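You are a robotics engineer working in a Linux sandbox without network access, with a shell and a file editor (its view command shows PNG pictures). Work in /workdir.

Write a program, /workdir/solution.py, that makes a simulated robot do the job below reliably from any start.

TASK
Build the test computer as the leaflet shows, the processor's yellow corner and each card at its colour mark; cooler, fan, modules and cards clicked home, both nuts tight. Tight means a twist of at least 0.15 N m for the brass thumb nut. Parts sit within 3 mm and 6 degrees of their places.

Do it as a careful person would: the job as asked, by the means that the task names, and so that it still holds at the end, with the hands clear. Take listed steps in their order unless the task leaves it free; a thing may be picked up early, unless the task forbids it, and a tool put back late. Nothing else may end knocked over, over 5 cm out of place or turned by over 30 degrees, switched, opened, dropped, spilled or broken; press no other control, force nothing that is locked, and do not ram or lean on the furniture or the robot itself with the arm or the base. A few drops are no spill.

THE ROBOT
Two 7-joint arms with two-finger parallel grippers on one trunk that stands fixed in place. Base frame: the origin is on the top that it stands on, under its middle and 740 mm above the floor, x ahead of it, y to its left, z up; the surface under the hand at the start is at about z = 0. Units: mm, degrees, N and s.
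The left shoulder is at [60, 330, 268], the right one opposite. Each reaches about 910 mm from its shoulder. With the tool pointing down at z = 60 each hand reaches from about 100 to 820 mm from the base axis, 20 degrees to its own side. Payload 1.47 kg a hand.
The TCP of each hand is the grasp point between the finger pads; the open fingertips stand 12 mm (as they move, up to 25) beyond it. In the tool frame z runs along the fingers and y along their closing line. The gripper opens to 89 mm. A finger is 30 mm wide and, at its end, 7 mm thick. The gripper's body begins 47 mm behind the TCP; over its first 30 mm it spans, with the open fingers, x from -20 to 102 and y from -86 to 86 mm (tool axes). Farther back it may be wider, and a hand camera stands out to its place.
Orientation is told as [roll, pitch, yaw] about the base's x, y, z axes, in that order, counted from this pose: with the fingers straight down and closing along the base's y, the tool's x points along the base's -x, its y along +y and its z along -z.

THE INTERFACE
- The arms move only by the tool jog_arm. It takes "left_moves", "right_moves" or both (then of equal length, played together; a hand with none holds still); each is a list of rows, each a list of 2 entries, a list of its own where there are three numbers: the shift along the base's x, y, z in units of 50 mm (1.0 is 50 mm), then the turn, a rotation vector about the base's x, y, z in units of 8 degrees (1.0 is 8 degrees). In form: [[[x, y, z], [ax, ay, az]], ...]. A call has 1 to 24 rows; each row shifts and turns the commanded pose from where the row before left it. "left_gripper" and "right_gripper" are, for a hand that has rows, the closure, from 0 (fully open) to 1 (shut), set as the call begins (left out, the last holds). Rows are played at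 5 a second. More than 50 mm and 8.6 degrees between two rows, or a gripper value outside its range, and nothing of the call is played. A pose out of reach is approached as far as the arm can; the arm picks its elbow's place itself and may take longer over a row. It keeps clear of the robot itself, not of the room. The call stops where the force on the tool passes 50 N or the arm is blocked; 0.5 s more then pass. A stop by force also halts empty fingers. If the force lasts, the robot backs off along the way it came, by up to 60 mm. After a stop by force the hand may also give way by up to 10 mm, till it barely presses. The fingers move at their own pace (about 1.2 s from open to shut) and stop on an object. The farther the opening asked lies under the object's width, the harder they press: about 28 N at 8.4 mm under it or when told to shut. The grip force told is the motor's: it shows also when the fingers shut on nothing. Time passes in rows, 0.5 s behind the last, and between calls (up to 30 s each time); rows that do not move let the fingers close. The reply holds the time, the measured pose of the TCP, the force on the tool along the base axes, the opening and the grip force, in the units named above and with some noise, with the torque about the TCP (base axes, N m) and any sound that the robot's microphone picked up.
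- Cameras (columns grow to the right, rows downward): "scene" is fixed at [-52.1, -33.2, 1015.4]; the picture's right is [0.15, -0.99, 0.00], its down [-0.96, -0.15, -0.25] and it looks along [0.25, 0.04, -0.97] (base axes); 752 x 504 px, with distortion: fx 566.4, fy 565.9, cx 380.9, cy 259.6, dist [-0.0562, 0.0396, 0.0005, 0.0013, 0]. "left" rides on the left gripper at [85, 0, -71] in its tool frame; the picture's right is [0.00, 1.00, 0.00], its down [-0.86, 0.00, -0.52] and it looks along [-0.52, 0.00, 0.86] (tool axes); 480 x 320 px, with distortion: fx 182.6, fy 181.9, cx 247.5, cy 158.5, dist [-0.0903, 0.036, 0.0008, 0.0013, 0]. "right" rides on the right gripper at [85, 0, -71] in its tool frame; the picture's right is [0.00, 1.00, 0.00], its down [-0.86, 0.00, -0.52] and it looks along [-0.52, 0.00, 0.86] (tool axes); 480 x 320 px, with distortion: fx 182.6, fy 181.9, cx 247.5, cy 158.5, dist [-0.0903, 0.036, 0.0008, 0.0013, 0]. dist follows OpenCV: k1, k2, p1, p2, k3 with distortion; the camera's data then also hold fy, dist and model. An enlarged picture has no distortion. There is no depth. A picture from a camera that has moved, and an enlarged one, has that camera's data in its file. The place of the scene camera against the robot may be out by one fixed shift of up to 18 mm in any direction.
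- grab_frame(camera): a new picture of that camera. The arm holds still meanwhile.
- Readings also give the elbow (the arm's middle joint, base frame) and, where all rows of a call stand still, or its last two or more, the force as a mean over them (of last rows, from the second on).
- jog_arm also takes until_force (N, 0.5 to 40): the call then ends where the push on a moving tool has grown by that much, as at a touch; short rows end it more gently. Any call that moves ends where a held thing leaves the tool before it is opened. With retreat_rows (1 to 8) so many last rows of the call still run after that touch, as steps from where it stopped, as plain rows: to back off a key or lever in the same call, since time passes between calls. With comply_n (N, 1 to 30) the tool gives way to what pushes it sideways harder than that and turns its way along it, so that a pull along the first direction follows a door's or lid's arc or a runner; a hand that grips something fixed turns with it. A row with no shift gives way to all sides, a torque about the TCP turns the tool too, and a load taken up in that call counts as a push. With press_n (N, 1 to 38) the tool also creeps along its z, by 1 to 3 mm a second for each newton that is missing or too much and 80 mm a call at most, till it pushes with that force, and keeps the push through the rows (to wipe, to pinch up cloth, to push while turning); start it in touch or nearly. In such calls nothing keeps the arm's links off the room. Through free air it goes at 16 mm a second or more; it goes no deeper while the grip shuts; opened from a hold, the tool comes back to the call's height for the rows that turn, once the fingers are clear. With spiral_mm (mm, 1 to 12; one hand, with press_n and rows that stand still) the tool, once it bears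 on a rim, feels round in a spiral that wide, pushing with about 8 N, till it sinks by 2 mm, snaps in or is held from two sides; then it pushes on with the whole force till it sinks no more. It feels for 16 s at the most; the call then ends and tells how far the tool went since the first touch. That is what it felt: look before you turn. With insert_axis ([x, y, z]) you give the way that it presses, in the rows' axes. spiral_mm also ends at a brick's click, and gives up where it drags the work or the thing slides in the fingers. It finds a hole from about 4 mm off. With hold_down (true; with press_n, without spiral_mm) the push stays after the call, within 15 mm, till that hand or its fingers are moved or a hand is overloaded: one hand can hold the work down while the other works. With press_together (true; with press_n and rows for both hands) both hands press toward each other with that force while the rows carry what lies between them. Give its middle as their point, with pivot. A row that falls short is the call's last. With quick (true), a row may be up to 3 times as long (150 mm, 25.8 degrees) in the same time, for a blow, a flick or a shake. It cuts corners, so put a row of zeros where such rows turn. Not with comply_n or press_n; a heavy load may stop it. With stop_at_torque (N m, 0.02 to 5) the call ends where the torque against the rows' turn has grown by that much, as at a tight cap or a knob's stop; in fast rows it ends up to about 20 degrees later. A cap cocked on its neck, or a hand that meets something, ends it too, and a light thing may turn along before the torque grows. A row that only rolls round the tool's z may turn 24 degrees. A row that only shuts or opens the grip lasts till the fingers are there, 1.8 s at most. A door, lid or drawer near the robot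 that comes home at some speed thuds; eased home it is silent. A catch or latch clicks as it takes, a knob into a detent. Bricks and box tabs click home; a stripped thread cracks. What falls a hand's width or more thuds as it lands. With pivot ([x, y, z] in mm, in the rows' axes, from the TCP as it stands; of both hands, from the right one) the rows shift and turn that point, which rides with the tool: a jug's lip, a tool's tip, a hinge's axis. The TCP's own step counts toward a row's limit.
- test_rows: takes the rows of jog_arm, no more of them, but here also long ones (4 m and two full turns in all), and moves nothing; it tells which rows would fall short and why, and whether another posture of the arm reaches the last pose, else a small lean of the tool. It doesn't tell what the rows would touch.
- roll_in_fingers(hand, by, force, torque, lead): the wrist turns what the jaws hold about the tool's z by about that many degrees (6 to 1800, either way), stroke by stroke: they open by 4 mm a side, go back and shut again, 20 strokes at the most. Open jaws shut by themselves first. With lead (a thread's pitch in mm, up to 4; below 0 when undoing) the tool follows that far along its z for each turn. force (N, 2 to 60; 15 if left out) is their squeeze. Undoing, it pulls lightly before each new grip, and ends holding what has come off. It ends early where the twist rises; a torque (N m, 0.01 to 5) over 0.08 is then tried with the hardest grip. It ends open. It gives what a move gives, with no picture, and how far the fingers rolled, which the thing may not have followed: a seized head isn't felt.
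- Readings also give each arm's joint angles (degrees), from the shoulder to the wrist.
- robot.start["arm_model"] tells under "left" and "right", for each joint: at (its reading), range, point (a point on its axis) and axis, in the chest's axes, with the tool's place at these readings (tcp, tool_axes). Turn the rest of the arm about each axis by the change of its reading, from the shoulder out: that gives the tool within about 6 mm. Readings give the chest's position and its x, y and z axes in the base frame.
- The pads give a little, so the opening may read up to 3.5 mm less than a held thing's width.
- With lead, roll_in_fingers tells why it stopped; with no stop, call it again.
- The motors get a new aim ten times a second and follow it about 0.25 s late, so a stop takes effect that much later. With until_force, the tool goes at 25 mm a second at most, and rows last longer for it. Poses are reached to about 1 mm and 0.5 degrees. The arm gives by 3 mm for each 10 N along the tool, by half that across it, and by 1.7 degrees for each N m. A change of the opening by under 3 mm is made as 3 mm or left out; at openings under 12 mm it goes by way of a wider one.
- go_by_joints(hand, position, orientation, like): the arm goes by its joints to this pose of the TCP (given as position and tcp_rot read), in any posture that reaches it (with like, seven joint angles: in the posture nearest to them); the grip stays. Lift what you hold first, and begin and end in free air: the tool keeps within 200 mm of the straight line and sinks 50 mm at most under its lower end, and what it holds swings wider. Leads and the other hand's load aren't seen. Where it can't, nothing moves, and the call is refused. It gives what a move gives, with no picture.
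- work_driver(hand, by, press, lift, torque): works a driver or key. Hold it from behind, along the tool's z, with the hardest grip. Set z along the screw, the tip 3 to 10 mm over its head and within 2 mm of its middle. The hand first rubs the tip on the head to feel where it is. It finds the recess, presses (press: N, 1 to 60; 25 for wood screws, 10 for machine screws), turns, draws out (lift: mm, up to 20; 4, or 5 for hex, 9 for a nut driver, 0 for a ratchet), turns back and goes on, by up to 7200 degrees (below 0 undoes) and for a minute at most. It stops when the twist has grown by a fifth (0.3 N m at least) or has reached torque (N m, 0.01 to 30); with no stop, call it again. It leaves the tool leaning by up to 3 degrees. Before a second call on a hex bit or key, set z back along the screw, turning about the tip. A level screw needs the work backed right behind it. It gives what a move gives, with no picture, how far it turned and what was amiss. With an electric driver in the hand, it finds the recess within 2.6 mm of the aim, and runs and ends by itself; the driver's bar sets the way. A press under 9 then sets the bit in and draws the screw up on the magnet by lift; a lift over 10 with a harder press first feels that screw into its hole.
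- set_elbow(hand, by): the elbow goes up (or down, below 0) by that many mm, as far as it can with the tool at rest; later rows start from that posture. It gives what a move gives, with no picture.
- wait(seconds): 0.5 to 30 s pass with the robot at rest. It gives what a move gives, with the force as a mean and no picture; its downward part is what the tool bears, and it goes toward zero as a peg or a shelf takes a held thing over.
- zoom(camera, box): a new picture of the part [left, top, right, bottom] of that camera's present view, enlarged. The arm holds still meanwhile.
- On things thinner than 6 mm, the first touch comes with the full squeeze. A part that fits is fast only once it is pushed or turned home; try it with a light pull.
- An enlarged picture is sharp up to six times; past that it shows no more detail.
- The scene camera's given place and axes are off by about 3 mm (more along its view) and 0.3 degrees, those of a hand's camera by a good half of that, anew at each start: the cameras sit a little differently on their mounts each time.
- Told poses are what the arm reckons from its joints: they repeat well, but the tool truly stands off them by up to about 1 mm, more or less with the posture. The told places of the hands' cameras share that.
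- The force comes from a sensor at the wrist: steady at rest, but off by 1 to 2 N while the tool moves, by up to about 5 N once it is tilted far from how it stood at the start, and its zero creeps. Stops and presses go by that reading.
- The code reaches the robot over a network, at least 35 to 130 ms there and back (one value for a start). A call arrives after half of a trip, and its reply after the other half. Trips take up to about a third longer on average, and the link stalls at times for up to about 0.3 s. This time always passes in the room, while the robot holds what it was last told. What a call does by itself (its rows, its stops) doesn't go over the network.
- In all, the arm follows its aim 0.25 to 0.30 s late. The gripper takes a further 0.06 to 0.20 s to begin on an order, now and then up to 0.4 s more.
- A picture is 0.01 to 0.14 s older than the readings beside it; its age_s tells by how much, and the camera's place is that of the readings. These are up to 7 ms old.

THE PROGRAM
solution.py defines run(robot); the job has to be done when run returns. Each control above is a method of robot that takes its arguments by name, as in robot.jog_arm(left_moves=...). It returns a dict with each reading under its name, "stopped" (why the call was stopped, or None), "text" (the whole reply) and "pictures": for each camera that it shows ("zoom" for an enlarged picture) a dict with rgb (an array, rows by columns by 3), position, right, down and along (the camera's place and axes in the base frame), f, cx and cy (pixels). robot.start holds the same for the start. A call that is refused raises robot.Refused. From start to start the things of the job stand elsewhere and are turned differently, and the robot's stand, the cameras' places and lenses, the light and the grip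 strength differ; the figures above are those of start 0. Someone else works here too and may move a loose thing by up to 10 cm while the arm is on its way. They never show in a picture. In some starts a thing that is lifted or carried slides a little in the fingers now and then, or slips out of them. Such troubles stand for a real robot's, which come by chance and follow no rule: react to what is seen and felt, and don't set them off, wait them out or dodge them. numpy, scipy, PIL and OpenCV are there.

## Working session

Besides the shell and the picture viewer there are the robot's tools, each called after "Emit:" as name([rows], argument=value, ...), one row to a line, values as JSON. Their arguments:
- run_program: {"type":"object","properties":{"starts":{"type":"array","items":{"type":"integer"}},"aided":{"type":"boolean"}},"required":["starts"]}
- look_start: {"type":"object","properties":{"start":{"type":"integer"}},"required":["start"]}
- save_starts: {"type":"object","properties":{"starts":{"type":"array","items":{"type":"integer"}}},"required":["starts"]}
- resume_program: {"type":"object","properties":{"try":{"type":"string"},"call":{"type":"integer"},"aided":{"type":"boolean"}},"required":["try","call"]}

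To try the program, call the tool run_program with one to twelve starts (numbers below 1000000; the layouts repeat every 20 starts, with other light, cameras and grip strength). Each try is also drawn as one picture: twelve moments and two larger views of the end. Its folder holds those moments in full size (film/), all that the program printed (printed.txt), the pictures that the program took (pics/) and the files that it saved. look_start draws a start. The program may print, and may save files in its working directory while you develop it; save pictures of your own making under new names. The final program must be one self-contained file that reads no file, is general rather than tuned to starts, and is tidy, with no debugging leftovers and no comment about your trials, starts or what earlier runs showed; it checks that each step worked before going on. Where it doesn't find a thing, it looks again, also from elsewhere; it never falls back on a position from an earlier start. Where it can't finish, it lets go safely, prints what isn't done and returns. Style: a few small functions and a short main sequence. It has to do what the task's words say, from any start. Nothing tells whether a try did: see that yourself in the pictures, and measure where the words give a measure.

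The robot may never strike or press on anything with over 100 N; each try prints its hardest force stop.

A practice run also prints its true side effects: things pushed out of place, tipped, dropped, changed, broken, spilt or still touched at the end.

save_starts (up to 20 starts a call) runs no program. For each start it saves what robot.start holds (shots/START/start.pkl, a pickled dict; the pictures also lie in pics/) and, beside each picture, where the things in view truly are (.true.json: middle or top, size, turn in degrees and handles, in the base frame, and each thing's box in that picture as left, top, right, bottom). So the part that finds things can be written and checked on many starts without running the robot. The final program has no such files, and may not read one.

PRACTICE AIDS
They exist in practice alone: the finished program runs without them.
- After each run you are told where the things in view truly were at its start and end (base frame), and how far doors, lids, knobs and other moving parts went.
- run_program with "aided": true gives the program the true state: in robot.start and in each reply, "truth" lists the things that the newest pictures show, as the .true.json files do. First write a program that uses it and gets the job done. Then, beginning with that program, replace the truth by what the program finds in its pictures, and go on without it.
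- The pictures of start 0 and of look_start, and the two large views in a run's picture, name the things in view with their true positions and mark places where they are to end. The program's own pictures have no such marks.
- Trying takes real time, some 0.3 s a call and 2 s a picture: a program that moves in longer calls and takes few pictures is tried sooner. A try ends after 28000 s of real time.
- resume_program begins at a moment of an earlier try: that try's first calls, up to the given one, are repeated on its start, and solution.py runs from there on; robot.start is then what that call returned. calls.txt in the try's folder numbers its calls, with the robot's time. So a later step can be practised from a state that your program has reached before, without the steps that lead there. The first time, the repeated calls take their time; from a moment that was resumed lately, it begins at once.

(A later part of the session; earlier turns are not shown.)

```bash
cd /workdir && cat src/f_room.py src/g_finding.py
```

```text
# ---------------------------------------------------------------- the things of the job

NOWHERE = upright(0, 0, -2000)
STROKE = 120    # how far the wrist turns a nut at a time


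class Thing:
    """A thing with its place on what carries it: another thing, a hand, or None for the room."""

    def __init__(self, name, shape, base=None, place=NOWHERE):
        self.name, self.shape, self.base, self.place = name, shape, base, place

    @property
    def pose(self):
        return self.place if self.base is None else self.base.pose @ self.place

    @property
    def middle(self):
        return apply(self.pose, self.shape.middle)

    @property
    def found(self):
        return self.pose[2, 3] > -1000

    def set(self, pose, base):
        self.base, self.place = base, pose if base is None else inv(base.pose) @ pose


@dataclass
class Kind:
    shape: Shape
    widths: tuple       # along its x, y and z, where the fingers can close on it
    tips: tuple         # heights on the part for the fingertips, the firmest first
    grip_yaws: tuple
    pitches: tuple      # how the hand may lean about its closing line
    seat_yaws: tuple    # the turns in which it fits
    entry: float        # from first touching its seat to home
    force: float = 0    # the most that it may take to click home

    def __post_init__(self):
        self.is_board = 0 < self.widths[0] < 4
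        self.width = self.widths[0 if self.is_board else 1]
        self.core = -self.widths[2] / 2 * UP if self.is_board else self.shape.middle

    def width_in(self, grip):
        return self.widths[np.abs(grip[:3, 1]).argmax()]

    def is_edgewise(self, grip):
        """Whether the fingers close on the edges of a board."""
        return self.is_board and abs(grip[0, 1]) < 0.7

    def opening_for(self, grip):
        return self.width_in(grip) + (17 if self.shape is CARD and not self.is_edgewise(grip) else 10)

    def grip(self, tips, yaw, pitch=0, aside=0):
        """The tool's pose on the part, with the fingertips at this height."""
        pads = upright(0, aside, tips + 13 * abs(np.sin(np.radians(pitch))), yaw) @ DOWN @ frame(turn=(0, pitch, 0))
        return pads @ frame((0, 0, -fingertip(self.width)))

    def grips(self):
        """The tool's poses in which the part can be fitted, each after its worth."""
        asides = (0, -15, 15) if self.is_board else (0,)
        for tips, yaw, pitch, aside in itertools.product(self.tips, self.grip_yaws, self.pitches, asides):
            yield 80 - 0.5 * abs(pitch) - 20 * self.tips.index(tips) - abs(aside), self.grip(tips, yaw, pitch, aside)


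def up_to(angle):
    return range(-angle, angle + 1, 10)


KINDS = {'processor': Kind(PROCESSOR, (45, 45, 4.6), (-2.5,), (0, 180), up_to(10), (0,), 6),
         'cooler': Kind(COOLER, (52, 52, 0), (3, 12), (0, 180), up_to(20), (0, 180), 9, 30),
         'fan': Kind(FAN, (50, 50, 12), (1.5, 5), (0, 90, 180, 270), up_to(20), (0, 90, 180, 270), 7.5, 30),
         'regulator': Kind(REGULATOR, (1.6, 66, 42), (-13, -9), (90, 270), up_to(30), (0,), 7, 22),
         'memory module': Kind(MEMORY, (3.6, 0, 31), (-22, -17), (90, 270), up_to(40), (-90, 90), 6, 22),
         'card': Kind(CARD, (1.6, 0, 70), (-16, -11), (90, 270), up_to(30), (0,), 9, 22),
         'clamp bar': Kind(BAR, (0, 14, 8), (1,), (0, 180), up_to(20), (0, 180), 19.5),
         'nut': Kind(NUT, (24, 24, 15), (1, 5.5), range(0, 360, 30), (0,), range(0, 360, 30), 12)}
# A processor with no room under its rim is taken by its lid, on which only the corners of the fingertips get a hold.
BY_LID = Kind(PROCESSOR, (28.2, 28.2, 0), (3.2,), (0, 90, 180, 270), (-12, 12), (0,), 6)


class Part(Thing):
    def __init__(self, kind, seat, holder=None, home=NOWHERE):
        super().__init__(kind, KINDS[kind].shape, holder, home)
        self.kind, self.seat, self.done, self.home = KINDS[kind], seat, False, Thing(kind, self.shape, holder, home)
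        self.last_seen, self.missed_at = None, []
        self.ready, self.failed = False, []    # whether it can be fitted as it is held; grips that came to nothing

    @property
    def foot(self):
        return upright(0, 0, self.shape.skin[:, 2].min() + 3)

    @property
    def bed(self):
        return apply(self.pose, self.shape.hull)[:, 2].min()

    @property
    def gripped_pose(self):
        """Its pose once the fingers have shut on it: a board that leans in its slot stands up."""
        foot, rights = self.pose @ self.foot, self.kind.is_board and tilt_of(self.pose) < 7
        return upright(*foot[:3, 3], yaw_of(foot)) @ inv(self.foot) if rights else self.pose

    def steadiness(self, pose):
        """How likely it is to stay in this pose, from 0 to 1: a board does not stand on its edge, save in its slot."""
        if not self.kind.is_board:
            return 1 if tilt_of(pose) < 25 or self.shape is NUT else 0.85
        at_home = np.linalg.norm(apply(pose, self.shape.middle) - self.home.middle) < 8
        return 1 if at_home else np.interp(abs(pose[2, 0]), (0.2, 0.4, 1), (0.5, 0.85, 1))

    def lose(self):
        self.last_seen = self.middle if self.found else self.last_seen
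        self.set(NOWHERE, None)


class Room:
    def __init__(self, robot):
        self.robot, self.chassis = robot, Thing('chassis', CHASSIS)
        chips, cards = self.holders = Thing('chip holder', CHIP_HOLDER), Thing('card holder', CARD_HOLDER)
        self.parts = [
            Part('processor', (*SOCKET, 24), chips, upright(-60, -10, 20)),
            Part('cooler', (*SOCKET, 28.5), chips, upright(-45, 62, 21)),
            Part('fan', (*SOCKET, 58.3), chips, upright(12, -10, 14)),
            Part('regulator', (*REGULATOR_SLOT, 59), chips, upright(70, 58, 54)),
            *(Part('memory module', (*slot, 48), chips, upright(-35, y, 43.3, -90))
              for slot, y in zip(MEMORY_SLOTS, (-66, -98))),
            *(Part('card', seat, cards, upright(x, -8.5, 84.3)) for seat, x in zip(CARD_SEATS[::-1], (15, -30, -75))),
            Part('clamp bar', (*np.mean(STUDS, 0), 98.2), cards, upright(70, -3, 19, 90)),
            *(Part('nut', (*stud, 106)) for stud in STUDS)]
        self.things = [self.chassis, *self.holders, *self.parts]
        self.clicks = 0    # catches that have taken since the last part was done, less those that have let go
        self.wall = -505   # the wall on the right stands beyond this y, and beyond all that is on the table
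        self.arms = [Arm(robot, side, self) for side in ('right', 'left')]
        self.marks, self.before = {}, {}    # the card seat for each colour; each hand's wide view before this part
        self.put_leaflet(420, 0)

    def put_leaflet(self, front, yaw):
        self.leaflet = upright(front, 0, 0, yaw) @ frame(turn=(0, 26, 0)), box((0, 200), (-330, 420), (0, 300))[None]

    def other(self, arm):
        return self.arms[arm is self.arms[0]]

    def solids(self, *without):
        return [(thing.pose, thing.shape.boxes) for thing in self.things if thing.found and thing not in without]

    def obstacles(self, *without):
        return self.solids(*without) + COLUMNS + [STAND, self.leaflet]

    def hand_room(self, tool, gap, part):
        """How far a hand that has come down to this pose keeps from everything but the part."""
        solids = near(self.solids(part) + [TABLE, STAND, self.leaflet], tool[:3, 3], 200)
        roughly = distance_to(solids, apply(tool, hand_skin(gap))).min()
        if roughly < -2:
            return roughly
        way = [backed(tool, distance) for distance in (0, 15, 30, 50, 80)]
        points = np.concatenate([apply(pose, hand_skin(gap, 12)) for pose in way[:3:2]])
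        others = np.concatenate([apply(thing.pose, thing.shape.skin) for thing in self.things if thing is not part])
        others = others[(np.linalg.norm(others - tool[:3, 3], axis=1) < 170) & (others[:, 2] > points[:, 2].min() - 8)]
        hands = [(pose, hand_boxes(gap)) for pose in way]
        return min(distance_to(solids, points).min(), distance_to(hands, others).min(initial=99))


def approach(room, arm, part, pose, grip, turns=()):
    """How much room the arm has to hold the part at this pose, and to turn it so; and the posture to come from."""
    tool = pose @ grip
    way = [above(backed(tool, 50), part, inv(grip)), backed(tool, 50), tool]
    space = 5 + 10 * room.hand_room(tool, part.kind.width_in(grip) + 10, part)
    if space < 2 * TOO_TIGHT:
        return space, None
    posture, margin = arm.posture_for(way + [pose @ upright(0, 0, 0, turn) @ grip for turn in turns])
    return min(margin, space), posture


def best_seat(room, arm, part, grip):
    """The room that the arm has at the seat, the posture to come from, and the part's pose on the chassis."""
    best = -1e4, None, None
    for yaw in part.kind.seat_yaws:
        seat, turns = upright(*part.seat, yaw), (-STROKE / 2, -STROKE) if part.shape is NUT else ()
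        margin, posture = approach(room, arm, part, room.chassis.pose @ seat, grip, turns)
        best = max(best, (margin, posture, seat), key=by_worth)
        if margin > 30:
            break
    return best


# ---------------------------------------------------------------- finding the things

MAP = np.dstack(np.mgrid[0:620:4, -600:600:4]).astype(float)    # places on the table
GREEN, BLUE = (100, 175, 0.15), (185, 230, 0.15)                # from and to which hue, and the least saturation
PAINTS = {PROCESSOR: (245, 350, 0.06), REGULATOR: (20, 65, 0.25), MEMORY: GREEN, NUT: (20, 65, 0.25)}
FLAT_TURNS = [np.outer(range(-40, 41, 20), (0, 1, 0)), 180 * np.eye(3)] * 2    # a flat part looks much alike after these
LIKELY, CLEAR = 0.1, 0.35                                       # how surely a loose part is recognised


def measure(room, thing, views, doubt, pivot=None):
    """Corrects the thing's pose from the views; tells how surely it was there, or 0."""
    pivot = frame(thing.middle) if pivot is None else pivot
    match = fit(thing.shape, views, Guess(thing.pose, pivot, doubt), room.solids(thing))
    if match.share > SURE:
        thing.set(match.pose, thing.base)
    return match.share * (match.share > SURE)


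def measure_waiting(room, part, views, doubt):
    """Measures a part that waits to be picked; a board may lean either way in its slot."""
    if part.base in room.arms:
        return measure(room, part, views, (doubt, 1, 1, 0.5, doubt + 1, 2 * doubt), part.pose @ frame(part.kind.core))
    if part.kind.is_board and part.base:
        return measure(room, part, views, (doubt / 1.5, doubt / 1.5, 0.3, 0.2, 3, doubt / 3), part.pose @ part.foot)
    askew = 2 if len(views) > 1 and not part.base else 0.3
    return measure(room, part, views, (doubt, doubt, askew, askew / 2, askew / 2, doubt))


def overlook(room):
    """Parks the arms and takes a wide view from each."""
    for thing in room.chassis, *room.holders:
        if thing.found:
            thing.place = upright(*thing.place[:2, 3], 0, yaw_of(thing.place))
    for arm in sorted(room.arms, key=lambda arm: arm.pose[1, 3] * arm.chain.mirror):
        arm.park()
    return {arm: arm.look_round((300, -170 * arm.chain.mirror, 0)) for arm in room.arms}


def nearest_first(room, point):
    return sorted(room.arms, key=lambda arm: np.linalg.norm(arm.pose[:3, 3] - point))


def balanced(view):
    """The view's picture without its colour cast."""
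    return (view.rgb * 128 / view.grey).astype(np.float32)


def has_hue(rgb, hues):
    hue, saturation, _ = cv2.split(cv2.cvtColor(rgb, cv2.COLOR_RGB2HSV))
    return (hues[0] < hue) & (hue < hues[1]) & (saturation > hues[2])


def mapped(view, picture, height):
    """A picture of the view laid out on the map, as if all that it shows were at this height."""
    spots = view.project(np.dstack([MAP, np.full(MAP.shape[:2], height)])).astype(np.float32)
    return cv2.remap(picture.astype(np.float32), spots, None, cv2.INTER_LINEAR)


def rectangles(views, hues, plate, count):
    """Poses in which a plate, given as a box, best covers what has these hues."""
    mask = np.max([mapped(view, has_hue(balanced(view), hues), plate[2] + plate[5]) for view in views], 0)
    around, scores = np.dstack(np.mgrid[-180:181:4, -180:181:4]), []
    for yaw in range(0, 180, 3):
        out = (np.abs(around @ upright(0, 0, 0, yaw)[:2, :2]) - plate[3:5]).max(2)
        scores.append(cv2.filter2D(mask, -1, 2. * (out < 0) - (out < 12), borderType=cv2.BORDER_CONSTANT))
    scores = np.array(scores)
    for _ in range(count):
        turn, *cell = np.unravel_index(scores.argmax(), scores.shape)
        scores[:, np.linalg.norm(MAP - MAP[*cell], axis=2) < 170] = 0
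        for quarter in range(4):
            yield upright(*MAP[*cell], 0, 3 * turn + 90 * quarter) @ frame(-plate[:3] * (1, 1, 0))


def locate(room, thing, wide):
    """Finds the chassis or a holder, where it was or else by its colour."""
    def check(arm):
        view = arm.look(thing.pose[:3, 3], 170)
        seen = measure(room, thing, [view], (3, 3, 3, 0.1, 0.1, 1.5))
        thing.place = upright(*view.ground(view.project(thing.pose[:3, 3]), 0), yaw_of(thing.pose))
        return seen

    if thing.found and check(nearest_first(room, thing.middle)[0]):
        return
    loaded = Shape(thing.shape.boxes, [thing.shape.edges] + [
        turned(part.shape.edges[::3], part.place) for part in room.parts if part.base is thing])
    plate = (GREEN, CHASSIS.boxes[1], 1) if thing is room.chassis else (BLUE, thing.shape.boxes[0], 2)
    matches = [fit(loaded, [wide[nearest_first(room, pose[:3, 3])[0]]], Guess(pose, pose, (6, 6, 3, 0.1, 0.1, 3)), [])
               for pose in rectangles(wide.values(), *plate)]
    thing.place = max(matches, key=lambda match: match.share).pose
    if not any(map(check, nearest_first(room, thing.middle))):
        thing.place = NOWHERE
        raise Trouble(f'the {thing.name} is not to be seen')


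def sharp(view):
    """Where the view has clear edges."""
    smooth = np.log(cv2.GaussianBlur(balanced(view), (0, 0), 0.8) + 20)
    return cv2.morphologyEx(smooth, cv2.MORPH_GRADIENT, np.ones((3, 3))).max(2) > 0.2


def locate_leaflet(room, wide):
    """Takes the nearest long edge across the far side of the table for the leaflet's foot."""
    edges = np.max([mapped(view, sharp(view) & ~view.cover(room.solids(), 6), 0) for view in wide.values()], 0)
    points, lines = MAP[(edges > 0.3) & (MAP[..., 0] > 360)], [(600, 0, 0)]
    for yaw in range(-10, 11):
        counts = np.bincount((points @ (1, np.tan(np.radians(yaw))) // 4).astype(int))
        lines += [(4 * k, yaw, counts[k]) for k in np.flatnonzero(counts > 45)[:3]]
    nearest = min(lines)[0]
    room.put_leaflet(*max((line for line in lines if line[0] < nearest + 30), key=lambda line: line[2] - line[0] / 2)[:2])


def main_colour(views, points, solids):
    """Which of red, green and blue (0, 1 or 2) the points show most."""
    colours = np.concatenate([view.colours(points[view.shows(points, solids)]) for view in views])
    if len(colours) < 3:
        raise Trouble('a colour is not to be seen')
    return np.median(colours - colours.mean(1, keepdims=True), 0).argmax()


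def read_marks(room):
    middles = [apply(room.chassis.pose, (*mark.mean(0), 15.5)) for mark in MARKS]
    views = [arm.look(middles[1], 150) for arm in room.arms]
    for view in views:
        seen = fit(CHASSIS, [view], Guess(room.chassis.pose, room.chassis.pose, (3, 3, 0.3, 0.1, 0.1, 0.5)), [])
        view.move(room.chassis.pose @ inv(seen.pose))
    spread = np.c_[np.r_[circle(0, 0, 2), circle(0, 0, 4)], np.zeros(24)]
    marks = {main_colour(views, middle + spread, room.solids()): seat for middle, seat in zip(middles, CARD_SEATS)}
    if len(marks) < 3:
        raise Trouble('the colour marks cannot be told apart')
    room.marks = marks


def changes(view, before):
    """Where the view differs from an earlier one from about the same place."""
    spots = np.dstack(np.meshgrid(*map(np.arange, view.rgb.shape[1::-1])))
    source = before.project(view.ground(spots, 15)).astype(np.float32)
    now, then = (np.log(cv2.GaussianBlur(rgb, (0, 0), 0.7) + 30) for rgb in (
        balanced(view), cv2.remap(balanced(before), source, None, cv2.INTER_LINEAR, borderMode=cv2.BORDER_REPLICATE)))
    return np.maximum(now - cv2.dilate(then, np.ones((3, 3))), cv2.erode(then, np.ones((3, 3))) - now).max(2) > 0.15


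def unexplained(room, view, before):
    """Where the view shows something that is not accounted for."""
    colours = cv2.GaussianBlur(balanced(view), (0, 0), 1)
    odd = (sharp(view) | has_hue(colours, (70, 350, 0.12))) & ~view.cover(room.obstacles(), 3)
    for holder in room.holders:
        bare = view.cover([(holder.pose, holder.shape.boxes[:1])], -3) & ~view.cover(room.solids(holder), 5)
        odd |= bare & ~has_hue(colours, BLUE)
    if before:
        odd |= changes(view, before) & ~view.cover([room.leaflet], 0)
    filled = cv2.morphologyEx(odd.astype(np.uint8), cv2.MORPH_CLOSE, np.ones((5, 5)))
    return cv2.morphologyEx(filled, cv2.MORPH_OPEN, np.ones((5, 5)))


def suspects(room, view, before):
    """The places and radii of the things in the view that are not accounted for."""
    blobs = cv2.dilate(unexplained(room, view, before), np.ones((7, 7)))
    for contour in cv2.findContours(blobs, cv2.RETR_EXTERNAL, cv2.CHAIN_APPROX_SIMPLE)[0]:
        middle, radius = cv2.minEnclosingCircle(view.ground(contour[:, 0], 15)[:, :2].astype(np.float32))
        if 0 < middle[0] < 640 and abs(middle[1]) < 620:
            yield np.r_[middle, 15], radius - 6


def likeness(view, shape, pose, solids):
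    """How well what lies within the outline stands out and has the thing's own colour or grain, from 0 to 1."""
    def share(mask):
        return (mask & inside).sum() / max(inside.sum(), 1)

    inside, distinct = view.cover([(pose, shape.boxes)], -1), contrast(view, shape, pose)
    if shape is COOLER:
        distinct = max(distinct, share(sharp(view)), 0.5)
    if shape is FAN:    # seen edge on or half hidden, it is like any dark bar
        distinct = max(distinct, 0.65) * min(len(view.edges(shape, pose, solids)[0]) / 170, 1) ** 0.75
    return distinct ** 2 * (min(share(has_hue(balanced(view), PAINTS[shape])) / 0.3, 1) if shape in PAINTS else 1)


def recognise(room, part, views, place, reach=1):
    """How surely the part lies near the place, in any way, from 0 to 1; and its likeliest pose."""
    shape, solids, slack, eye = part.shape, room.solids(part), 1 + part.shape.radius / 15, views[0].eye
    twins = [other.middle for other in room.parts if other.shape is shape and other is not part]

    def refit(pose, views):
        pivot = frame(apply(pose, shape.middle) - eye) @ views[0].camera
        pose, share, least = fit(shape, views, Guess(pose, pivot, (slack, slack, 6, 7, 7, 7)), solids)
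        sight = unit(apply(pose, shape.middle) - eye)
        alone = all(np.linalg.norm(np.cross(twin - eye, sight)) > 9 for twin in twins)
        looks = (share + least) / 2 * np.mean([likeness(view, shape, pose, solids) for view in views])
        sunk = -distance_to(solids + [TABLE], apply(pose, shape.skin)).min() * (len(views) > 1)
        return alone * part.steadiness(pose) * np.interp(sunk, (4, 11), (1, 0.4)) * looks, pose

    columns = np.c_[circle(*place[:2], 0.6 * shape.radius), np.zeros(12)] + np.arange(8, 30)[:, None, None] * UP
    bed = part.bed if part.found else 8 + np.median((distance_to(solids, columns) < 2).sum(0))
    poses = likely_poses(shape, views[0], place, reach * (5 + 7 * slack), bed)
    poses = [pose for _, pose in sorted((refit(pose, views[:1]) for pose in poses), key=by_worth)[-8:]]
    best = max((refit(pose, views) for pose in poses + [part.pose] * int(part.found)), key=by_worth)
    for turns in FLAT_TURNS if part.kind.is_board else FLAT_TURNS[1:2] * (shape is FAN):
        poses = [best[1] @ frame(part.kind.core, turn) @ frame(-part.kind.core) for turn in turns]
        best = max(best, *(refit(pose, views) for pose in poses), key=by_worth)
    return best


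def put_at_rest(room, part, pose, view, doubt=12):
    """Takes this for the loose part's pose: on what lies under it, and the right way round of those that look alike."""
    middle = apply(pose, part.shape.middle)
    if part.shape is BAR and tilt_of(pose) > 90:
        pose = pose @ frame((0, 0, 8), (180, 0, 0))
    if part.shape is REGULATOR and wrong_face(pose, view):
        pose = pose @ upright(0, 0, 0, 180)
    if tilt_of(pose) < (3 if part.shape is PROCESSOR else 7):
        pose = upright(*middle, yaw_of(pose)) @ frame(-part.shape.middle)
    points, away = apply(pose, part.shape.hull), unit(middle - view.eye)
    steps, solids = np.linspace(-doubt, doubt, 97), near(room.solids(part) + [TABLE], middle, part.shape.radius + 15)
    gaps = np.array([distance_to(solids, points + step * away).min() for step in steps])
    part.set(frame(steps[(np.abs(gaps) + 0.1 * np.abs(steps)).argmin()] * away) @ pose, None)
    if part.shape is NUT:
        part.place = part.pose @ upright(0, 0, 0, np.degrees(np.arctan2(pose[2, 1], pose[2, 0])))
    if part.shape is PROCESSOR and tilt_of(pose) < 60:
        part.place = part.pose @ upright(0, 0, 0, 90 * yellow_corner(part, view))


def wrong_face(pose, view):
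    """Whether the regulator clearly shows its bare back where this pose has its row of components, or the reverse."""
    row, bare = (view.colours(apply(pose, np.linspace((0, -28, z), (0, 28, z))))[:, 0] for z in (-26, -7))
    facing_eye = unit(apply(inv(pose), view.eye))[0]
    return abs(facing_eye) > 0.5 and (facing_eye < 0) != (np.mean(row < 0.7 * bare) > 0.2)


def yellow_corner(part, view):
    """By how many quarter turns the processor's yellow corner is off the one where it is taken to be."""
    patch = np.c_[circle(-17.3, -17.3, 1.2), np.full(12, 2.6)]
    corners = [view.colours(apply(part.pose @ upright(0, 0, 0, 90 * k), patch)) for k in range(4)]
    return np.argmax([np.median(colours[:, 1] - colours[:, 2]) for colours in corners])


def search_from(room, part, wide, before):
    """Looks closer at what these wide views show, the likeliest first; tells whether the part is there."""
    last = room.holders[0].middle if part.last_seen is None else part.last_seen
    places = [] if part.last_seen is None else [(200, 1, nearest_first(room, last)[0], np.r_[last[:2], 20])]
    for arm, view in wide.items():
        for place, radius in suspects(room, view, before.get(arm)):
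            size = np.exp(-abs(np.log(max(radius, 1) / part.shape.radius)))
            far = np.linalg.norm(place - last) / 2 + np.linalg.norm(place - view.eye)
            if size > 0.35:
                places.append((far - 400 * size, min(1.5 * size, 1), arm, place))
    best = LIKELY, None, None
    for _, size, arm, place in sorted(places, key=by_worth)[:10]:
        view = arm.look(place, max(85, part.shape.radius + 25))
        worth, pose = recognise(room, part, [view], place)
        in_vain = sum(np.linalg.norm(apply(pose, part.shape.middle) - old) < 25 for old in part.missed_at)
        best = max(best, (worth * size * 0.6 ** in_vain, pose, view), key=by_worth)
        if best[0] > CLEAR:
            break
    if best[2]:
        put_at_rest(room, part, *best[1:])
    if best[0] > CLEAR:
        room.wall = min(room.wall, part.middle[1] - 35)
    return part.found


def search_elsewhere(room, part):
    """Looks for the part from other places than where the arms are parked."""
    for arm, (x, y) in itertools.product(room.arms, ((300, 0), (380, -200), (380, 200), (480, -60))):
        try:
            arm.go(upright(x, y * arm.chain.mirror, 420, 180) @ DOWN)
        except Trouble:
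            continue
        found = search_from(room, part, {arm: arm.look_round(arm.pose[:3, 3] * (0.85, 1, 0))}, {})
        arm.park()
        if found:
            return
    raise Trouble('it is not to be seen')


def survey(room):
    """Finds the chassis, the holders, the leaflet and the parts that wait to be fitted."""
    for arm in room.arms:
        if arm.mount is arm.told_mount and arm.gap > OPEN - 1:
            arm.calibrate()
    wide = overlook(room)
    for thing in room.chassis, *room.holders:
        locate(room, thing, wide)
    locate_leaflet(room, wide)
    if not room.marks:
        read_marks(room)
    waiting = [part for part in room.parts if part.base not in (room.chassis, *room.arms)]
    for part in waiting:
        if not part.found or not any(is_there(room, arm, part) for arm in nearest_first(room, part.middle)):
            part.lose()
    for part in sorted(waiting, key=lambda part: (part.shape is NUT, part.shape is COOLER)):
        if not part.found:
            search_from(room, part, wide, room.before)


def is_there(room, arm, part):
    view = arm.look(part.middle, max(85, part.shape.radius + 25))
    if not measure_waiting(room, part, [view], 3):
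        return False
    if part.shape is PROCESSOR and yellow_corner(part, view):
        put_at_rest(room, part, part.pose, view)
    return True


def inspect(room, part):
    """Finds out from close by just how a loose part lies."""
    def choices():
        points, solids = apply(part.pose, random.choice(part.shape.skin, 60)), room.obstacles(part)
        for arm, yaw, back in itertools.product(room.arms, range(0, 360, 45), (30, -40, 120)):
            hover = upright(*part.middle[:2], 175 + part.shape.radius, yaw) @ DOWN @ frame((back, 0, 0))
            posture, margin = arm.posture_for([hover])
            hidden = hidden_by(solids, (hover @ arm.mount)[:3, 3], points + 2 * UP).mean()
            yield margin - abs(back - 30) / 8 - 30 * hidden + random.uniform(0, 8), arm, hover, posture

    worth, arm, hover, posture = max(choices(), key=by_worth)
    if worth < -40:
        raise Trouble('it is out of reach')
    arm.travel(posture, hover)
    arm.grip(OPEN)
    views, = arm.look_twice(part.middle, part.shape.radius + 40)
    worth, pose = recognise(room, part, views, part.middle)
    if worth < CLEAR:    # it may have rolled or toppled
        worth, pose = max((worth, pose), recognise(room, part, views, part.middle, 2.3), key=by_worth)
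    if worth < LIKELY:
        part.missed_at.append(part.middle)
        raise Trouble('it is not where it was')
    put_at_rest(room, part, pose, views[0], 4)
```

```bash
cd /workdir && cat src/h_taking.py; grep -v "^  #\|^  fit#" runs/062_start267/printed.txt | cut -c1-170 | head -80
```

```text
# ---------------------------------------------------------------- taking the parts

LEANS = range(-30, 91, 5)    # about the closing line; above 0 the hand's camera is on the upper side
TIP, SHUT_TIPS = fingertip(0) * UP, block(0, 0, 15, 7, fingertip(0) - 41, fingertip(0))[None]


def holds(arm, width):
    return max(0.87 * width - 2, 0.7) < arm.gap < width + 3


def leaning(heading, roll, lean):
    """A tool's turn from the bearing and slope of its closing line, and its lean about that line."""
    return frame(turn=(0, 0, heading - 90)) @ frame(turn=(roll, 0, 0)) @ DOWN @ frame(turn=(0, lean, 0))


def pinches(part):
    """Grips across any side of a loose part. The deep, central ones from which it can be righted are worth most."""
    kind, pose, bed, radius = part.kind, part.pose, part.bed, part.shape.radius
    for axis in random.choice(np.flatnonzero(kind.widths), 6000):
        spin = upright(0, 0, 0, random.uniform(0, 360) if part.shape is NUT else 0)
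        line, width = (pose @ spin)[:3, axis] * random.choice((-1, 1)), kind.widths[axis]
        askew, lean, tip = random.choice((0, random.uniform(-22, 22))), random.uniform(-35, 65), fingertip(width)
        roll = np.degrees(np.arcsin(line[2].clip(-1, 1))) + askew
        if abs(roll) > 45:
            continue
        tool = frame(apply(pose, kind.core)) @ leaning(np.degrees(np.arctan2(line[1], line[0])), roll, lean)
        tool = tool @ frame((random.normal() * (0.35 * radius + 3), 0, 15 - tip))
        tool = backed(tool, max(bed + 1.5 - lowest(tool, width + 5), 0) + max(random.normal() * 0.4 * radius, 0))
        x, y, z = apply(inv(tool) @ pose, part.shape.hull).T
        between, pressed = y[(np.abs(x) < 17) & (z < tip + 1)], y[(np.abs(x) < 12) & (z < tip - 2)]
        if len(pressed) and np.ptp(pressed) > 0.8 * width and np.ptp(between) < width + 5 and z.min() > -44:
            grip = inv(pose) @ tool @ frame((0, (between.min() + between.max()) / 2, 0))
            x, _, z = apply(inv(grip), part.shape.middle)
            pitch, sideways = np.degrees([np.arctan2(grip[2, 0], -grip[2, 2]), np.arcsin(grip[2, 1].clip(-1, 1))])
            most = LEANS[-1] if part.shape is PROCESSOR else 55
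            left = 0 if kind.is_board else max(LEANS[0] - pitch, pitch - most, abs(sideways))
            left += 40 * (part.shape is COOLER and axis == 1 and left > 60)    # it would roll back over its tab
            worth = 3 * min(tip - z, 12) - abs(x) + 1.5 * x * grip[2, 0] - left - 0.1 * abs(pitch) * (not kind.is_board)
            yield worth - 0.2 * abs(lean) - abs(askew) - 0.5 * abs(roll), grip


def edge_grips(part):
    """Grips on a lying board that leave the other hand room: from end to end, or across it to one side.

    A level hand gets its tips down beside the board; one that is at the board's slant needs room under it.
    """
    kind, far = part.kind, min(38, part.shape.boxes[0, 4] - 11)
    places = [(2, aside, abs(aside) / 2) for aside in {-far, -22, 22, far}] + [(1, 0, 30)] * bool(kind.widths[1])
    for (axis, aside, worth), line, lean in itertools.product(places, (-1, 1), (0, -15, 15)):
        x, y, z = line * part.pose[:3, axis]
        width, slant = kind.widths[axis], np.degrees(np.arcsin(np.clip(z, -1, 1)))
        for roll, depth in (0, width / 2 * abs(z)), (slant, 4):
            tips = frame(apply(part.pose, kind.core + (0, aside, 0))) @ leaning(np.degrees(np.arctan2(y, x)), roll, lean)
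            if abs(slant) < 44:
                tool = tips @ frame((0, 0, depth + 4 * bool(lean) - fingertip(width)))
                yield worth - abs(lean) - abs(slant - roll) - abs(roll) / 3, inv(part.pose) @ tool


def grips_beside(part, held):
    """The grips for fitting a board that keep clear of a hand that holds it so."""
    hand, fingers = [(held, hand_boxes(part.kind.width_in(held)))], hand_skin(20, 8)
    return [(worth, grip) for worth, grip in part.kind.grips() if distance_to(hand, apply(grip, fingers)).min() > 3]


def room_onward(room, arm, part, grip):
    """The room at the seat for this grip, or for the other hand if the part has to be passed to it."""
    if not part.kind.is_edgewise(grip):
        return best_seat(room, arm, part, grip)[0]
    return 25 * any(best_seat(room, room.other(arm), part, second)[0] > 0 for _, second in grips_beside(part, grip))


def best_grip(room, part, grips, arms, for_seat=True):
    """The arm, grip and first posture that leave most room at the part, and at its seat if it is to go there."""
    best, pose = (-1e3, None), part.gripped_pose
    for worth, grip in sorted(grips, key=by_worth, reverse=True):
        if worth < best[0]:
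            break
        shut = 5 + 10 * room.hand_room(pose @ grip, part.kind.width_in(grip) + 2, part)
        for arm in arms:
            failures = sum(arm is other and alike(pose @ grip, tool) for other, tool in part.failed)
            most = worth - 0.02 * abs(pose[1, 3] - arm.chain.points[0, 1]) - 12 * failures
            needed = max(25 + best[0] - most, TOO_TIGHT)
            if needed < min(25, shut):
                margin, posture = approach(room, arm, part, pose, grip)
                if for_seat and margin > needed:
                    margin = min(margin, room_onward(room, arm, part, grip))
                if margin > needed:
                    best = most + min(margin, shut, 25) - 25, (arm, grip, posture)
    return best[1]


def reach_for(room, part, arm, grip, posture):
    """Closes in on the part, looking again at each stage, till the fingers are round it."""
    def tool():
        pads = part.gripped_pose @ grip @ PAD
        plumb = edgewise and tilt_of(pads @ DOWN) < 5
        return (upright(*pads[:3, 3], yaw_of(pads @ DOWN)) @ DOWN if plumb else pads) @ inv(PAD)

    views, seen, edgewise = [], 0, part.kind.is_edgewise(grip)
    thin = part.kind is BY_LID or part.shape is PROCESSOR and part.bed < 17
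    deeper = 8 if edgewise else 3 * thin    # down till they touch beside a thin part
    note('pick', arm.side, 'tilt', tilt_of(part.pose), 'tool tilt', tilt_of(tool() @ DOWN), 'mid', apply(inv(grip), part.shape.middle)) #DEV
    arm.travel(posture, above(backed(tool(), 50), part, inv(grip)))
    arm.grip(part.kind.opening_for(grip))
    clear = min(apply(part.pose, part.shape.skin)[:, 2].max() + 12 - lowest(tool(), arm.gap), 50)
    for span, doubt in (40, 3), (5, 1):
        views.append(arm.look(part.middle, part.shape.span + span))
        before, seen = seen, measure_waiting(room, part, views, doubt)
        if seen <= 0.6 * before:
            raise Trouble('it is not where it was')
        arm.glide(backed(tool(), clear), until_force=8)
    arm.glide(backed(tool(), 3 + deeper / 2), within=0.7, until_force=6)
    if arm.touch(backed(tool(), -deeper)) > 2.5 + deeper:
        raise Trouble('the fingers met something')
    if deeper:
        note('edge', (inv(tool()) @ arm.pose)[:3, 3], arm.force) #DEV
        arm.jog(backed(arm.pose, fingertip(part.kind.width_in(grip)) - fingertip(arm.gap) - 2))


def pick(room, part, arm, grip, posture):
    part.failed.append((arm, part.gripped_pose @ grip))
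    reach_for(room, part, arm, grip, posture)
    arm.grip(0)
    place = frame((inv(arm.pose) @ part.gripped_pose @ grip)[:3, 3] * (1, 0, 1)) @ inv(grip)
    if part.kind.is_edgewise(grip) and arm.gap < 6:    # it may have tipped up between the pads
        place = inv(part.kind.grip(-part.kind.widths[2], -90 * np.sign(grip[1, 0]), aside=grip[1, 3]))
    if not holds(arm, part.kind.width_in(inv(place))):
        if part.base in room.holders:
            part.set(part.pose, None)
        raise Trouble('the fingers missed it')
    part.failed.pop()
    part.base, part.place = arm, place


def free_spots(room, part):
    """Places on the table with much room round them and in easy reach of both hands, each after its worth."""
    spots = MAP[35:115:5, 50:251:5].reshape(-1, 2) @ np.eye(2, 3) + 5 * UP
    free = distance_to(room.obstacles(part), spots) - part.shape.radius
    away = np.linalg.norm(spots[:, None, :2] - [arm.chain.points[0, :2] for arm in room.arms], axis=2)
    worth = np.minimum(free, 70) - 0.3 * np.maximum(np.abs(away - 480) - 170, 0).sum(1) - 1e3 * (free < 15)
    for _ in range(8):
        best = worth.argmax()
        yield worth[best], spots[best] * (1, 1, 0)
        worth[np.linalg.norm(spots - spots[best], axis=1) < 50] -= 100


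def lay_down(room, arm, part):
    """Sets the held part on a free place of the table: a board as flat as the hand can, any other as upright."""
    def choices():
        spots = list(free_spots(room, part))
        for lean, roll in itertools.product(LEANS, (0, -40, 40)):
            tool = leaning(90, roll, lean)
            pose = tool @ part.place
            bottom = apply(pose, part.shape.hull)[:, 2].min()
            drop = max(bottom + 1.5 - lowest(tool, arm.gap), 0)
            tilt = np.degrees(np.arccos(min(abs(pose[2, 0]), 1))) if part.kind.is_board else tilt_of(pose)
            tilt += 3 * np.clip(tilt - 62, 0, 20) * (part.shape is PROCESSOR)    # it would topple back from its edge
            tool = frame(-apply(pose, part.shape.middle) * (1, 1, 0) + (drop - bottom) * UP) @ tool
            for (worth, spot), yaw in itertools.product(spots, range(0, 360, 30)):
                yield worth / 3 - tilt - drop - 0.1 * abs(lean) - 0.4 * abs(roll), upright(*spot, yaw) @ tool

    for _, tool in sorted(choices(), key=by_worth, reverse=True):
        margin, posture = approach(room, arm, part, tool @ part.place, inv(part.place))
        if margin > 12:
            break
    else:
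        raise Trouble('there is no room to set it down')
    note('lay', tool[:3, 3], 'tool tilt', tilt_of(tool @ DOWN), 'part tilt', tilt_of(tool @ part.place), 'margin', margin) #DEV
    arm.travel(posture, above(backed(tool, 50), part, part.place))
    if not arm.jog(backed(tool, 25), until_force=6):
        arm.touch(backed(tool, -3), 2.5)
    part.set(raised(part.pose, -part.bed), None)
    arm.grip(arm.gap + 12)
    arm.rise()


def hand_over(room, giver, part):
    """Passes a board that is held by its edges to the other hand, which takes its faces; else lays it down."""
    held, mirror = inv(part.place), giver.chain.mirror
    slant = frame(turn=(-45 * mirror, 0, 0)) @ upright(0, 0, 0, 90 * mirror * np.sign(held[0, 2]))
    meetings = [upright(340, 0, 290, yaw) @ slant @ held for yaw in (0, -15, 15, -30, 30)]
    margin, meeting = max(((min(giver.posture_for([tool])[1], 20), tool) for tool in meetings), key=by_worth)
    if margin > 0:
        giver.go(meeting)
    choice = margin > 0 and best_grip(room, part, grips_beside(part, held), [room.other(giver)])
    if not choice:
        return lay_down(room, giver, part)
    try:
        pick(room, part, *choice)
        part.ready = True
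    except Trouble as trouble:
        print(f'{part.name}: {trouble}')
    idle = room.other(part.base)
    idle.grip(idle.gap + 14)
    idle.jog(idle.aim @ frame((0, 0, -110)), 15)
    idle.park()
    if not part.ready:
        lay_down(room, giver, part)


def pushes(room, part):
    """Pushes that take a loose part toward where there is more room: worth, the tool's pose, and the shift."""
    solids, radius, bed = near(room.obstacles(part) + [TABLE], part.middle, 200), part.shape.radius, part.bed
    points, middle = apply(part.pose, part.shape.skin), part.middle
    funnel = np.concatenate([np.c_[circle(*middle[:2], 0.7 * radius + 8 + height / 2), np.full(12, bed + height)]
                             for height in (4, 25, 50, 80)])
    for heading in range(0, 360, 15):
        lane = upright(*middle[:2], 0, heading)
        shifts, (x, y, z) = np.arange(0, 51, 5)[:, None] * lane[:3, 0], apply(inv(lane) @ part.pose, part.shape.hull).T
        sunk = (distance_to(solids, points + 2.5 * UP + shifts[:, None]) < 0).sum(1)
        shifts = shifts[:np.argmax(np.r_[sunk > sunk[0] + 1, True]) + 1]
        worths = np.minimum(distance_to(solids, funnel + shifts[:, None]), 20).mean(1) + np.arange(len(shifts)) / 4
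        worths -= np.linalg.norm(middle + shifts - (330, 0, 0), axis=1) / 20
        for _ in range(60):
            tool = leaning(random.uniform(0, 360), *random.normal(size=2) * (12, 15))
            aside, height = random.normal() * 0.3 * radius, bed + max(0.5, random.uniform(-0.3, 0.8) * (z.max() - bed))
            tool[1:3, 3] = aside - fingertip(0) * tool[1, 2], height - lowest(tool, 0)
            hand, met = apply(tool, hand_skin(0, 30)), (np.abs(y - aside) < 20) & (z > height)
            overlap = -distance_to([(tool, SHUT_TIPS)], np.c_[np.full(len(y), apply(tool, TIP)[0]), y, z]).min()
            if overlap > 0.5 and met.any():
                tool[0, 3] = x[met].min() - 2.5 - hand[hand[:, 2] < z.max() + 5, 0].max()
                free = distance_to(solids, apply(lane @ tool, hand_skin(0)) + shifts[:, None]).min(1) > 0
                steps = np.argmin(np.r_[free, False]) - 1
                if steps > 1:
                    worth = worths[steps] + 1.5 * min(overlap, 4) - abs(aside) / 10 - tilt_of(tool @ DOWN) / 20
                    yield worth, lane @ tool, shifts[steps]


def push(room, part, choices):
    """Makes the best of these pushes for which an arm has room, with its shut fingertips."""
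    def untried_worth(choice):
        return choice[0] - 2 * sum(alike(choice[1], tool) for _, tool in part.failed)

    for (_, tool, shift), arm in itertools.product(sorted(choices, key=untried_worth, reverse=True), room.arms):
        way = [frame(share * shift) @ tool for share in (0, 0.5, 1)]
        if all(room.hand_room(pose, 0, part) > 0 for pose in way):
            posture, margin = arm.posture_for([above(tool), *way, above(way[-1])])
            if margin > 5:
                break
    else:
        raise Trouble('no hand can get at it')
    note('push', arm.side, shift, 'tool tilt', tilt_of(tool @ DOWN), 'z', lowest(tool, 0) - part.bed) #DEV
    part.failed.append((arm, tool))
    arm.travel(posture, above(tool))
    arm.grip(0)
    arm.glide(raised(tool, 10), until_force=6)
    arm.touch(raised(tool, -1.5), 2.5)
    start = arm.pose
    arm.jog(frame(shift) @ arm.aim, 3, until_force=5)
    arm.jog(frame(-2 * unit(shift)) @ arm.aim)
    part.set(frame((arm.pose - start)[:3, 3] * (1, 1, 0)) @ part.pose, part.base)
    note('pushed', (arm.pose - start)[:3, 3]) #DEV
    arm.rise()


def is_stuck(room, part):
    """Whether a loose part has something over it, or has withstood the last two tries."""
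    way = apply(part.pose, part.shape.skin) + np.arange(25, 100, 3)[:, None, None] * UP
    in_slot = part.kind.is_board and tilt_of(part.pose) < 7
    return not in_slot and (len(part.failed) % 3 == 2 or distance_to(room.solids(part), way).min() < -2.5)


def fitting_grip(room, part):
    """The best of the grips in which the part can be fitted, if it lies so that there is one."""
    if part.shape is PROCESSOR and part.base is None and tilt_of(part.pose) < 10:
        part.kind = BY_LID
        grips = [(worth - 100 * abs((part.pose @ grip)[2, 1]), grip) for worth, grip in BY_LID.grips()]
        if choice := best_grip(room, part, grips, room.arms):
            return choice
    part.kind = KINDS[part.name]
    return tilt_of(part.pose) < (60 if part.kind.is_board else 30) and best_grip(room, part, part.kind.grips(), room.arms)


def fetch(room, part):
    """Picks the part up, if possible in a grip in which it can be fitted; failing that, pushes it elsewhere."""
    if not part.found:
        search_elsewhere(room, part)
    if part.base is None:
        inspect(room, part)
    wide = overlook(room)
    room.before = room.before or wide
    if part.base is None and is_stuck(room, part):
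        return push(room, part, pushes(room, part))
    choice = fitting_grip(room, part)
    part.ready = bool(choice)
    choice = choice or part.kind.is_board and best_grip(room, part, edge_grips(part), room.arms)
    choice = choice or best_grip(room, part, pinches(part), room.arms, for_seat=False)
    if not choice:
        return push(room, part, pushes(room, part) if part.base is None else [])
    pick(room, part, *choice)
    part.base.rise()
    if not holds(part.base, part.kind.width_in(inv(part.place))):
        raise Trouble('it slipped out')


def take(room, part):
    """Gets the part into a hand, in a grip in which it can be fitted; first rights, moves or passes it if need be."""
    for _ in range(9):
        if part.base not in room.arms:
            fetch(room, part)
        elif part.ready:
            return
        elif part.kind.is_edgewise(inv(part.place)):
            hand_over(room, part.base, part)
        else:
            lay_down(room, part.base, part)
    raise Trouble('it cannot be got into a good grip')
== - start call 0
  rec#43 NUT 0.47 x1 [ 275. -247.   15.] tilt 3
  rec#44 NUT 0.58 x1 [ 211. -237.   16.] tilt 2
  * surveyed s27 []
== 0 processor call 27
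  * pick right tilt 0.0 tool tilt 0.0 mid [-0.    0.   18.72]
  * seat 15.0 0.0
  * touch 4.59
  * check [ 0.04  0.04 -0.26] 0.31 -0.11
== 1 cooler call 64
  * pick right tilt 0.01 tool tilt 0.01 mid [-0.    0.   11.51]
  * seat 35.0 0.0
  * touch 1.65
  * press 1 [-0.04  0.66 -0.35]
== 2 fan call 101
  * pick right tilt 0.0 tool tilt 0.0 mid [-0.    0.   18.32]
  * seat 35.0 0.0
  * DROP t0.9
fan: dropped on purpose
  rec#81 FAN 0.09 x1 [181.  81.  35.] tilt 37
  rec#82 FAN 0.22 x1 [209.  87.  38.] tilt 33
  rec#83 FAN 0.06 x1 [ 295. -184.   17.] tilt 3
  rec#84 FAN 0.23 x1 [224.  46.  52.] tilt 115
  rec#85 FAN 0.12 x1 [124. 103.  63.] tilt 39
  rec#86 FAN 0.09 x1 [ 284. -146.   39.] tilt 117
  rec#87 FAN 0.11 x1 [219. 112.  56.] tilt 120
  rec#88 FAN 0.09 x1 [  77. -517.   42.] tilt 66
  rec#89 FAN 0.07 x1 [ 489. -532.   34.] tilt 92
  * surveyed s151 []
  rec#90 FAN 0.09 x2 [214.  82.  34.] tilt 21
  rec#91 FAN 0.07 x2 [176.  84.  37.] tilt 19
fan: it is not where it was
  rec#104 FAN 0.14 x1 [259.  98.  51.] tilt 95
  rec#105 FAN 0.23 x1 [209.  86.  38.] tilt 33
  rec#106 FAN 0.06 x1 [ 296. -183.   17.] tilt 4
  rec#107 FAN 0.23 x1 [224.  46.  51.] tilt 115
  rec#108 FAN 0.08 x1 [108.  87.  36.] tilt 23
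  rec#109 FAN 0.10 x1 [ 485. -529.   37.] tilt 95
  rec#110 FAN 0.07 x1 [ 280. -148.   40.] tilt 119
  rec#111 FAN 0.09 x1 [226. 115.  43.] tilt 43
  rec#112 FAN 0.07 x1 [  82. -530.   41.] tilt 88
  rec#113 FAN 0.05 x1 [104. 135.  34.] tilt 22
  * surveyed s188 []
  rec#114 FAN 0.35 x2 [206.  86.  35.] tilt 34
  rec#115 FAN 0.34 x2 [206.  86.  35.] tilt 34
  * pick right tilt 33.97 tool tilt 42.48 mid [-31.33  -3.18   9.72]
fan: the fingers missed it
  rec#130 FAN 0.10 x1 [239. 115.  43.] tilt 54
  rec#131 FAN 0.25 x1 [200.  79.  40.] tilt 37
  rec#132 FAN 0.06 x1 [ 296. -184.   17.] tilt 3
  rec#133 FAN 0.10 x1 [207.  47.  48.] tilt 110
  rec#134 FAN 0.13 x1 [ 96. 109.  44.] tilt 46
  rec#135 FAN 0.04 x1 [134. 149.  30.] tilt 1
  rec#136 FAN 0.06 x1 [ 513. -511.   36.] tilt 57
  rec#137 FAN 0.07 x1 [ 293. -157.   18.] tilt 5
  rec#138 FAN 0.09 x1 [  80. -519.   35.] tilt 69
  * surveyed s241 []
  rec#139 FAN 0.28 x2 [198.  79.  37.] tilt 37
  rec#140 FAN 0.28 x2 [198.  79.  37.] tilt 37
  * pick left tilt 37.38 tool tilt 19.44 mid [-17.83   0.07  15.29]
  * lay [ 380.07 -370.12   29.21] tool tilt 20.0 part tilt 1.74 margin 26.2
  rec#143 FAN 0.62 x2 [ 379. -358.    5.] tilt 0
  * pick right tilt 0.0 tool tilt 10.0 mid [-0.39  0.   20.61]
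  * seat 35.0 0.0
  * touch 1.71
  * press 0 [-0.18  0.36  2.54]
  * seat 35.0 0.0
  * touch 5.46
  * pressed [-1.3  -0.03 -2.44] [-0.9 -0.2  0.2]
  * press 0 [-0.81 -0.03  1.43]
  * lay [ 377.59 -364.03   26.57] tool tilt 5.0 part tilt 0.71 margin 13.38
fan: it did not go in
  rec#174 FAN 0.56 x1 [ 381. -360.    7.] tilt 1
  * surveyed s378 []
  rec#175 FAN 0.51 x2 [ 380. -360.    5.] tilt 0
  * pick right tilt 0.0 tool tilt 0.0 mid [-0.    0.   18.32]
  * seat 35.0 0.0
  * touch 4.87
  * pressed [-0.4   0.84 -1.98] [-1.2  0.4  0.2]
  * press 0 [-0.46  0.74  1.32]
```

```bash
cd /workdir && grep -v "^  #\|^  fit#" runs/062_start267/printed.txt | cut -c1-170 | tail -n +80; ls runs/062_start267; ls runs/062_start267/film; tail -60 runs/062_start267/calls.txt | cut -c1-200 | head -5; cat dev/log.py | head -120
```

```text
  * press 0 [-0.46  0.74  1.32]
  * seat 35.0 0.0
  * touch 5.86
  * pressed [ 0.05  0.29 -2.76] [-0.9  0.2  0. ]
  * press 0 [-0.41  0.18 -0.27]
  * lay [ 379.81 -359.92   24.52] tool tilt 0.0 part tilt 1.5 margin 12.88
fan: it did not go in
RESULT [2] real 1358 cpu 613 zoo 174/177 go_ 76/119 jog 213/251 wai 13/15                                                                                                 
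calls.txt
cp.pkl
film
film.png
fits.pkl
pics
printed.txt
solution.py
00_0s.png
01_48s.png
02_77s.png
03_116s.png
04_153s.png
05_218s.png
06_299s.png
07_471s.png
08_625s.png
09_895s.png
10_1053s.png
11_1189s.png
417 1074.0 s jog_arm
418 1075.2 s jog_arm
419 1076.5 s jog_arm
420 1077.7 s jog_arm
421 1078.9 s jog_arm
import pickle as _pk, time as _tm, traceback as _tb
np.set_printoptions(precision=2,suppress=True,linewidth=170)
_STD=('stops so far','clock','left_','right_','chest','head pan','left joints allow','right joints allow')
class Log:
    def __init__(s,robot): s._r=robot; s.start=robot.start; s.Refused=robot.Refused; s.n=0; s.truth=robot.start.get('truth')
    def __getattr__(s,name):
        def call(**k):
            t=_tm.time()
            try: r=getattr(s._r,name)(**k); c=_G['time'].setdefault(name,[0,0]); c[0]+=1; c[1]+=_tm.time()-t
            except s._r.Refused as e: print('  REFUSED',name,e); raise
            s.n+=1; _G['n']=s.n
            if r.get('truth'): s.truth=_G['truth']=r['truth']
            side=k.get('hand') or ('left' if 'left_moves' in k else 'right' if 'right_moves' in k else None)
            if side:
                extra=[l for l in r['text'].split('\n') if l and not l.startswith(_STD)]
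                o={a:b for a,b in k.items() if not a.endswith('_moves') and a not in('hand','position','orientation','like','insert_axis')}
                o={a.split('_')[-1]:(round(b,2) if isinstance(b,float) else b) for a,b in o.items()}
                print('  #%d %.0fs %s %s %s p%s r%s F%s g%.1f/%.0f %s %s'%(s.n,r['clock'],name[:3],side[0],o or '',r[side+'_position'],r[side+'_tcp_rot'],r[side+'_contact_force'],r[side+'_finger_gap'],r[side+'_grasp_force'],[round(x) for x in r[side+'_joint angles']] if name[0]!='j' else '',' | '.join(extra)[:400]))
            return r
        return call
_G={'time':{},'n':0,'fits':[],'cp':{}}
_NAMES={id(v):k for k,v in globals().items() if isinstance(v,Shape)}
def _keep(v):
    if not hasattr(v,'_d'): v._d=dict(rgb=v.rgb.astype(np.uint8),f=v.f,cx=v.centre[0],cy=v.centre[1],camera=v.camera,hand=v.hand,grey=v.grey)
    return v._d
_fit=fit
def fit(shape,views,guess,solids):
    pose,share,_=r=_fit(shape,views,guess,solids)
    if _G.get('quiet'): return r
    D=inv(guess.pivot)@pose@inv(guess.pose)@guess.pivot; name=_NAMES.get(id(shape),'?')
    print('  fit#%d'%len(_G['fits']),name,'%.2f'%share,np.r_[D[:3,3],turn_between(np.eye(4),D)])
    _G['fits'].append(dict(name=name,n=_G['n'],prior=guess.pose,pivot=guess.pivot,pose=pose,share=share,doubt=guess.doubt,solids=solids,views=[_keep(v) for v in views]))
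    return r
def _quiet(f,label):
    def g(*a):
        q=_G.get('quiet'); _G['quiet']=True; t=_tm.process_time()
        try: r=f(*a)
        finally: _G['quiet']=q
        label(a,r,_tm.process_time()-t); return r
    return g
def _rec(a,m,t):
    room,part,views,place=a[:4]; w,pose=m
    print('  rec#%d'%len(_G['fits']),_NAMES[id(part.shape)],'%.2f'%w,'x%d'%len(views),apply(pose,part.shape.middle).round(),'tilt %.0f'%tilt_of(pose))
    _G['fits'].append(dict(name=_NAMES[id(part.shape)],n=_G['n'],place=place,pose=pose,share=w,solids=room.solids(part),views=[_keep(v) for v in views],truth=_G.get('truth')))
recognise=_quiet(recognise,_rec)
def _save(): _pk.dump(_G['fits'],open('fits.pkl','wb')); _pk.dump(_G['cp'],open('cp.pkl','wb'))
def _slim(start): return {k:({s:{a:b for a,b in p.items() if a!='rgb'} for s,p in v.items()} if k=='pictures' else v) for k,v in start.items()}
def checkpoint(room,key):
    nodes=room.things+room.arms
    plain=lambda o:{k:v for k,v in vars(o).items() if isinstance(v,(np.ndarray,bool,int,float,tuple))}
    _G['cp'][key]=_pk.loads(_pk.dumps(dict(n=_G['n'],start=_G['start'],nodes=[plain(o) for o in nodes],bases=[None if t.base is None else nodes.index(t.base) for t in room.things],room={'leaflet':room.leaflet,'marks':room.marks},calibrated=[a.mount is not a.told_mount for a in room.arms],key=key)))
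def make_room(robot):
    if 'CP' not in globals():
        _G['start']=_slim(robot.start); return Room(robot),False
    now=robot.start; robot.start=_G['start']=CP['start']; room=Room(robot); robot.start=now; nodes=room.things+room.arms
    for o,d in zip(nodes,CP['nodes']): vars(o).update(d)
    for t,b in zip(room.things,CP['bases']): t.base=None if b is None else nodes[b]
    for a in room.arms: a.read(now)
    vars(room).update(CP['room']); robot.n=_G['n']=CP['n']
    return room,True

def note(*a): print('  *',*[np.round(x,2) if isinstance(x,float) else x for x in a])
```

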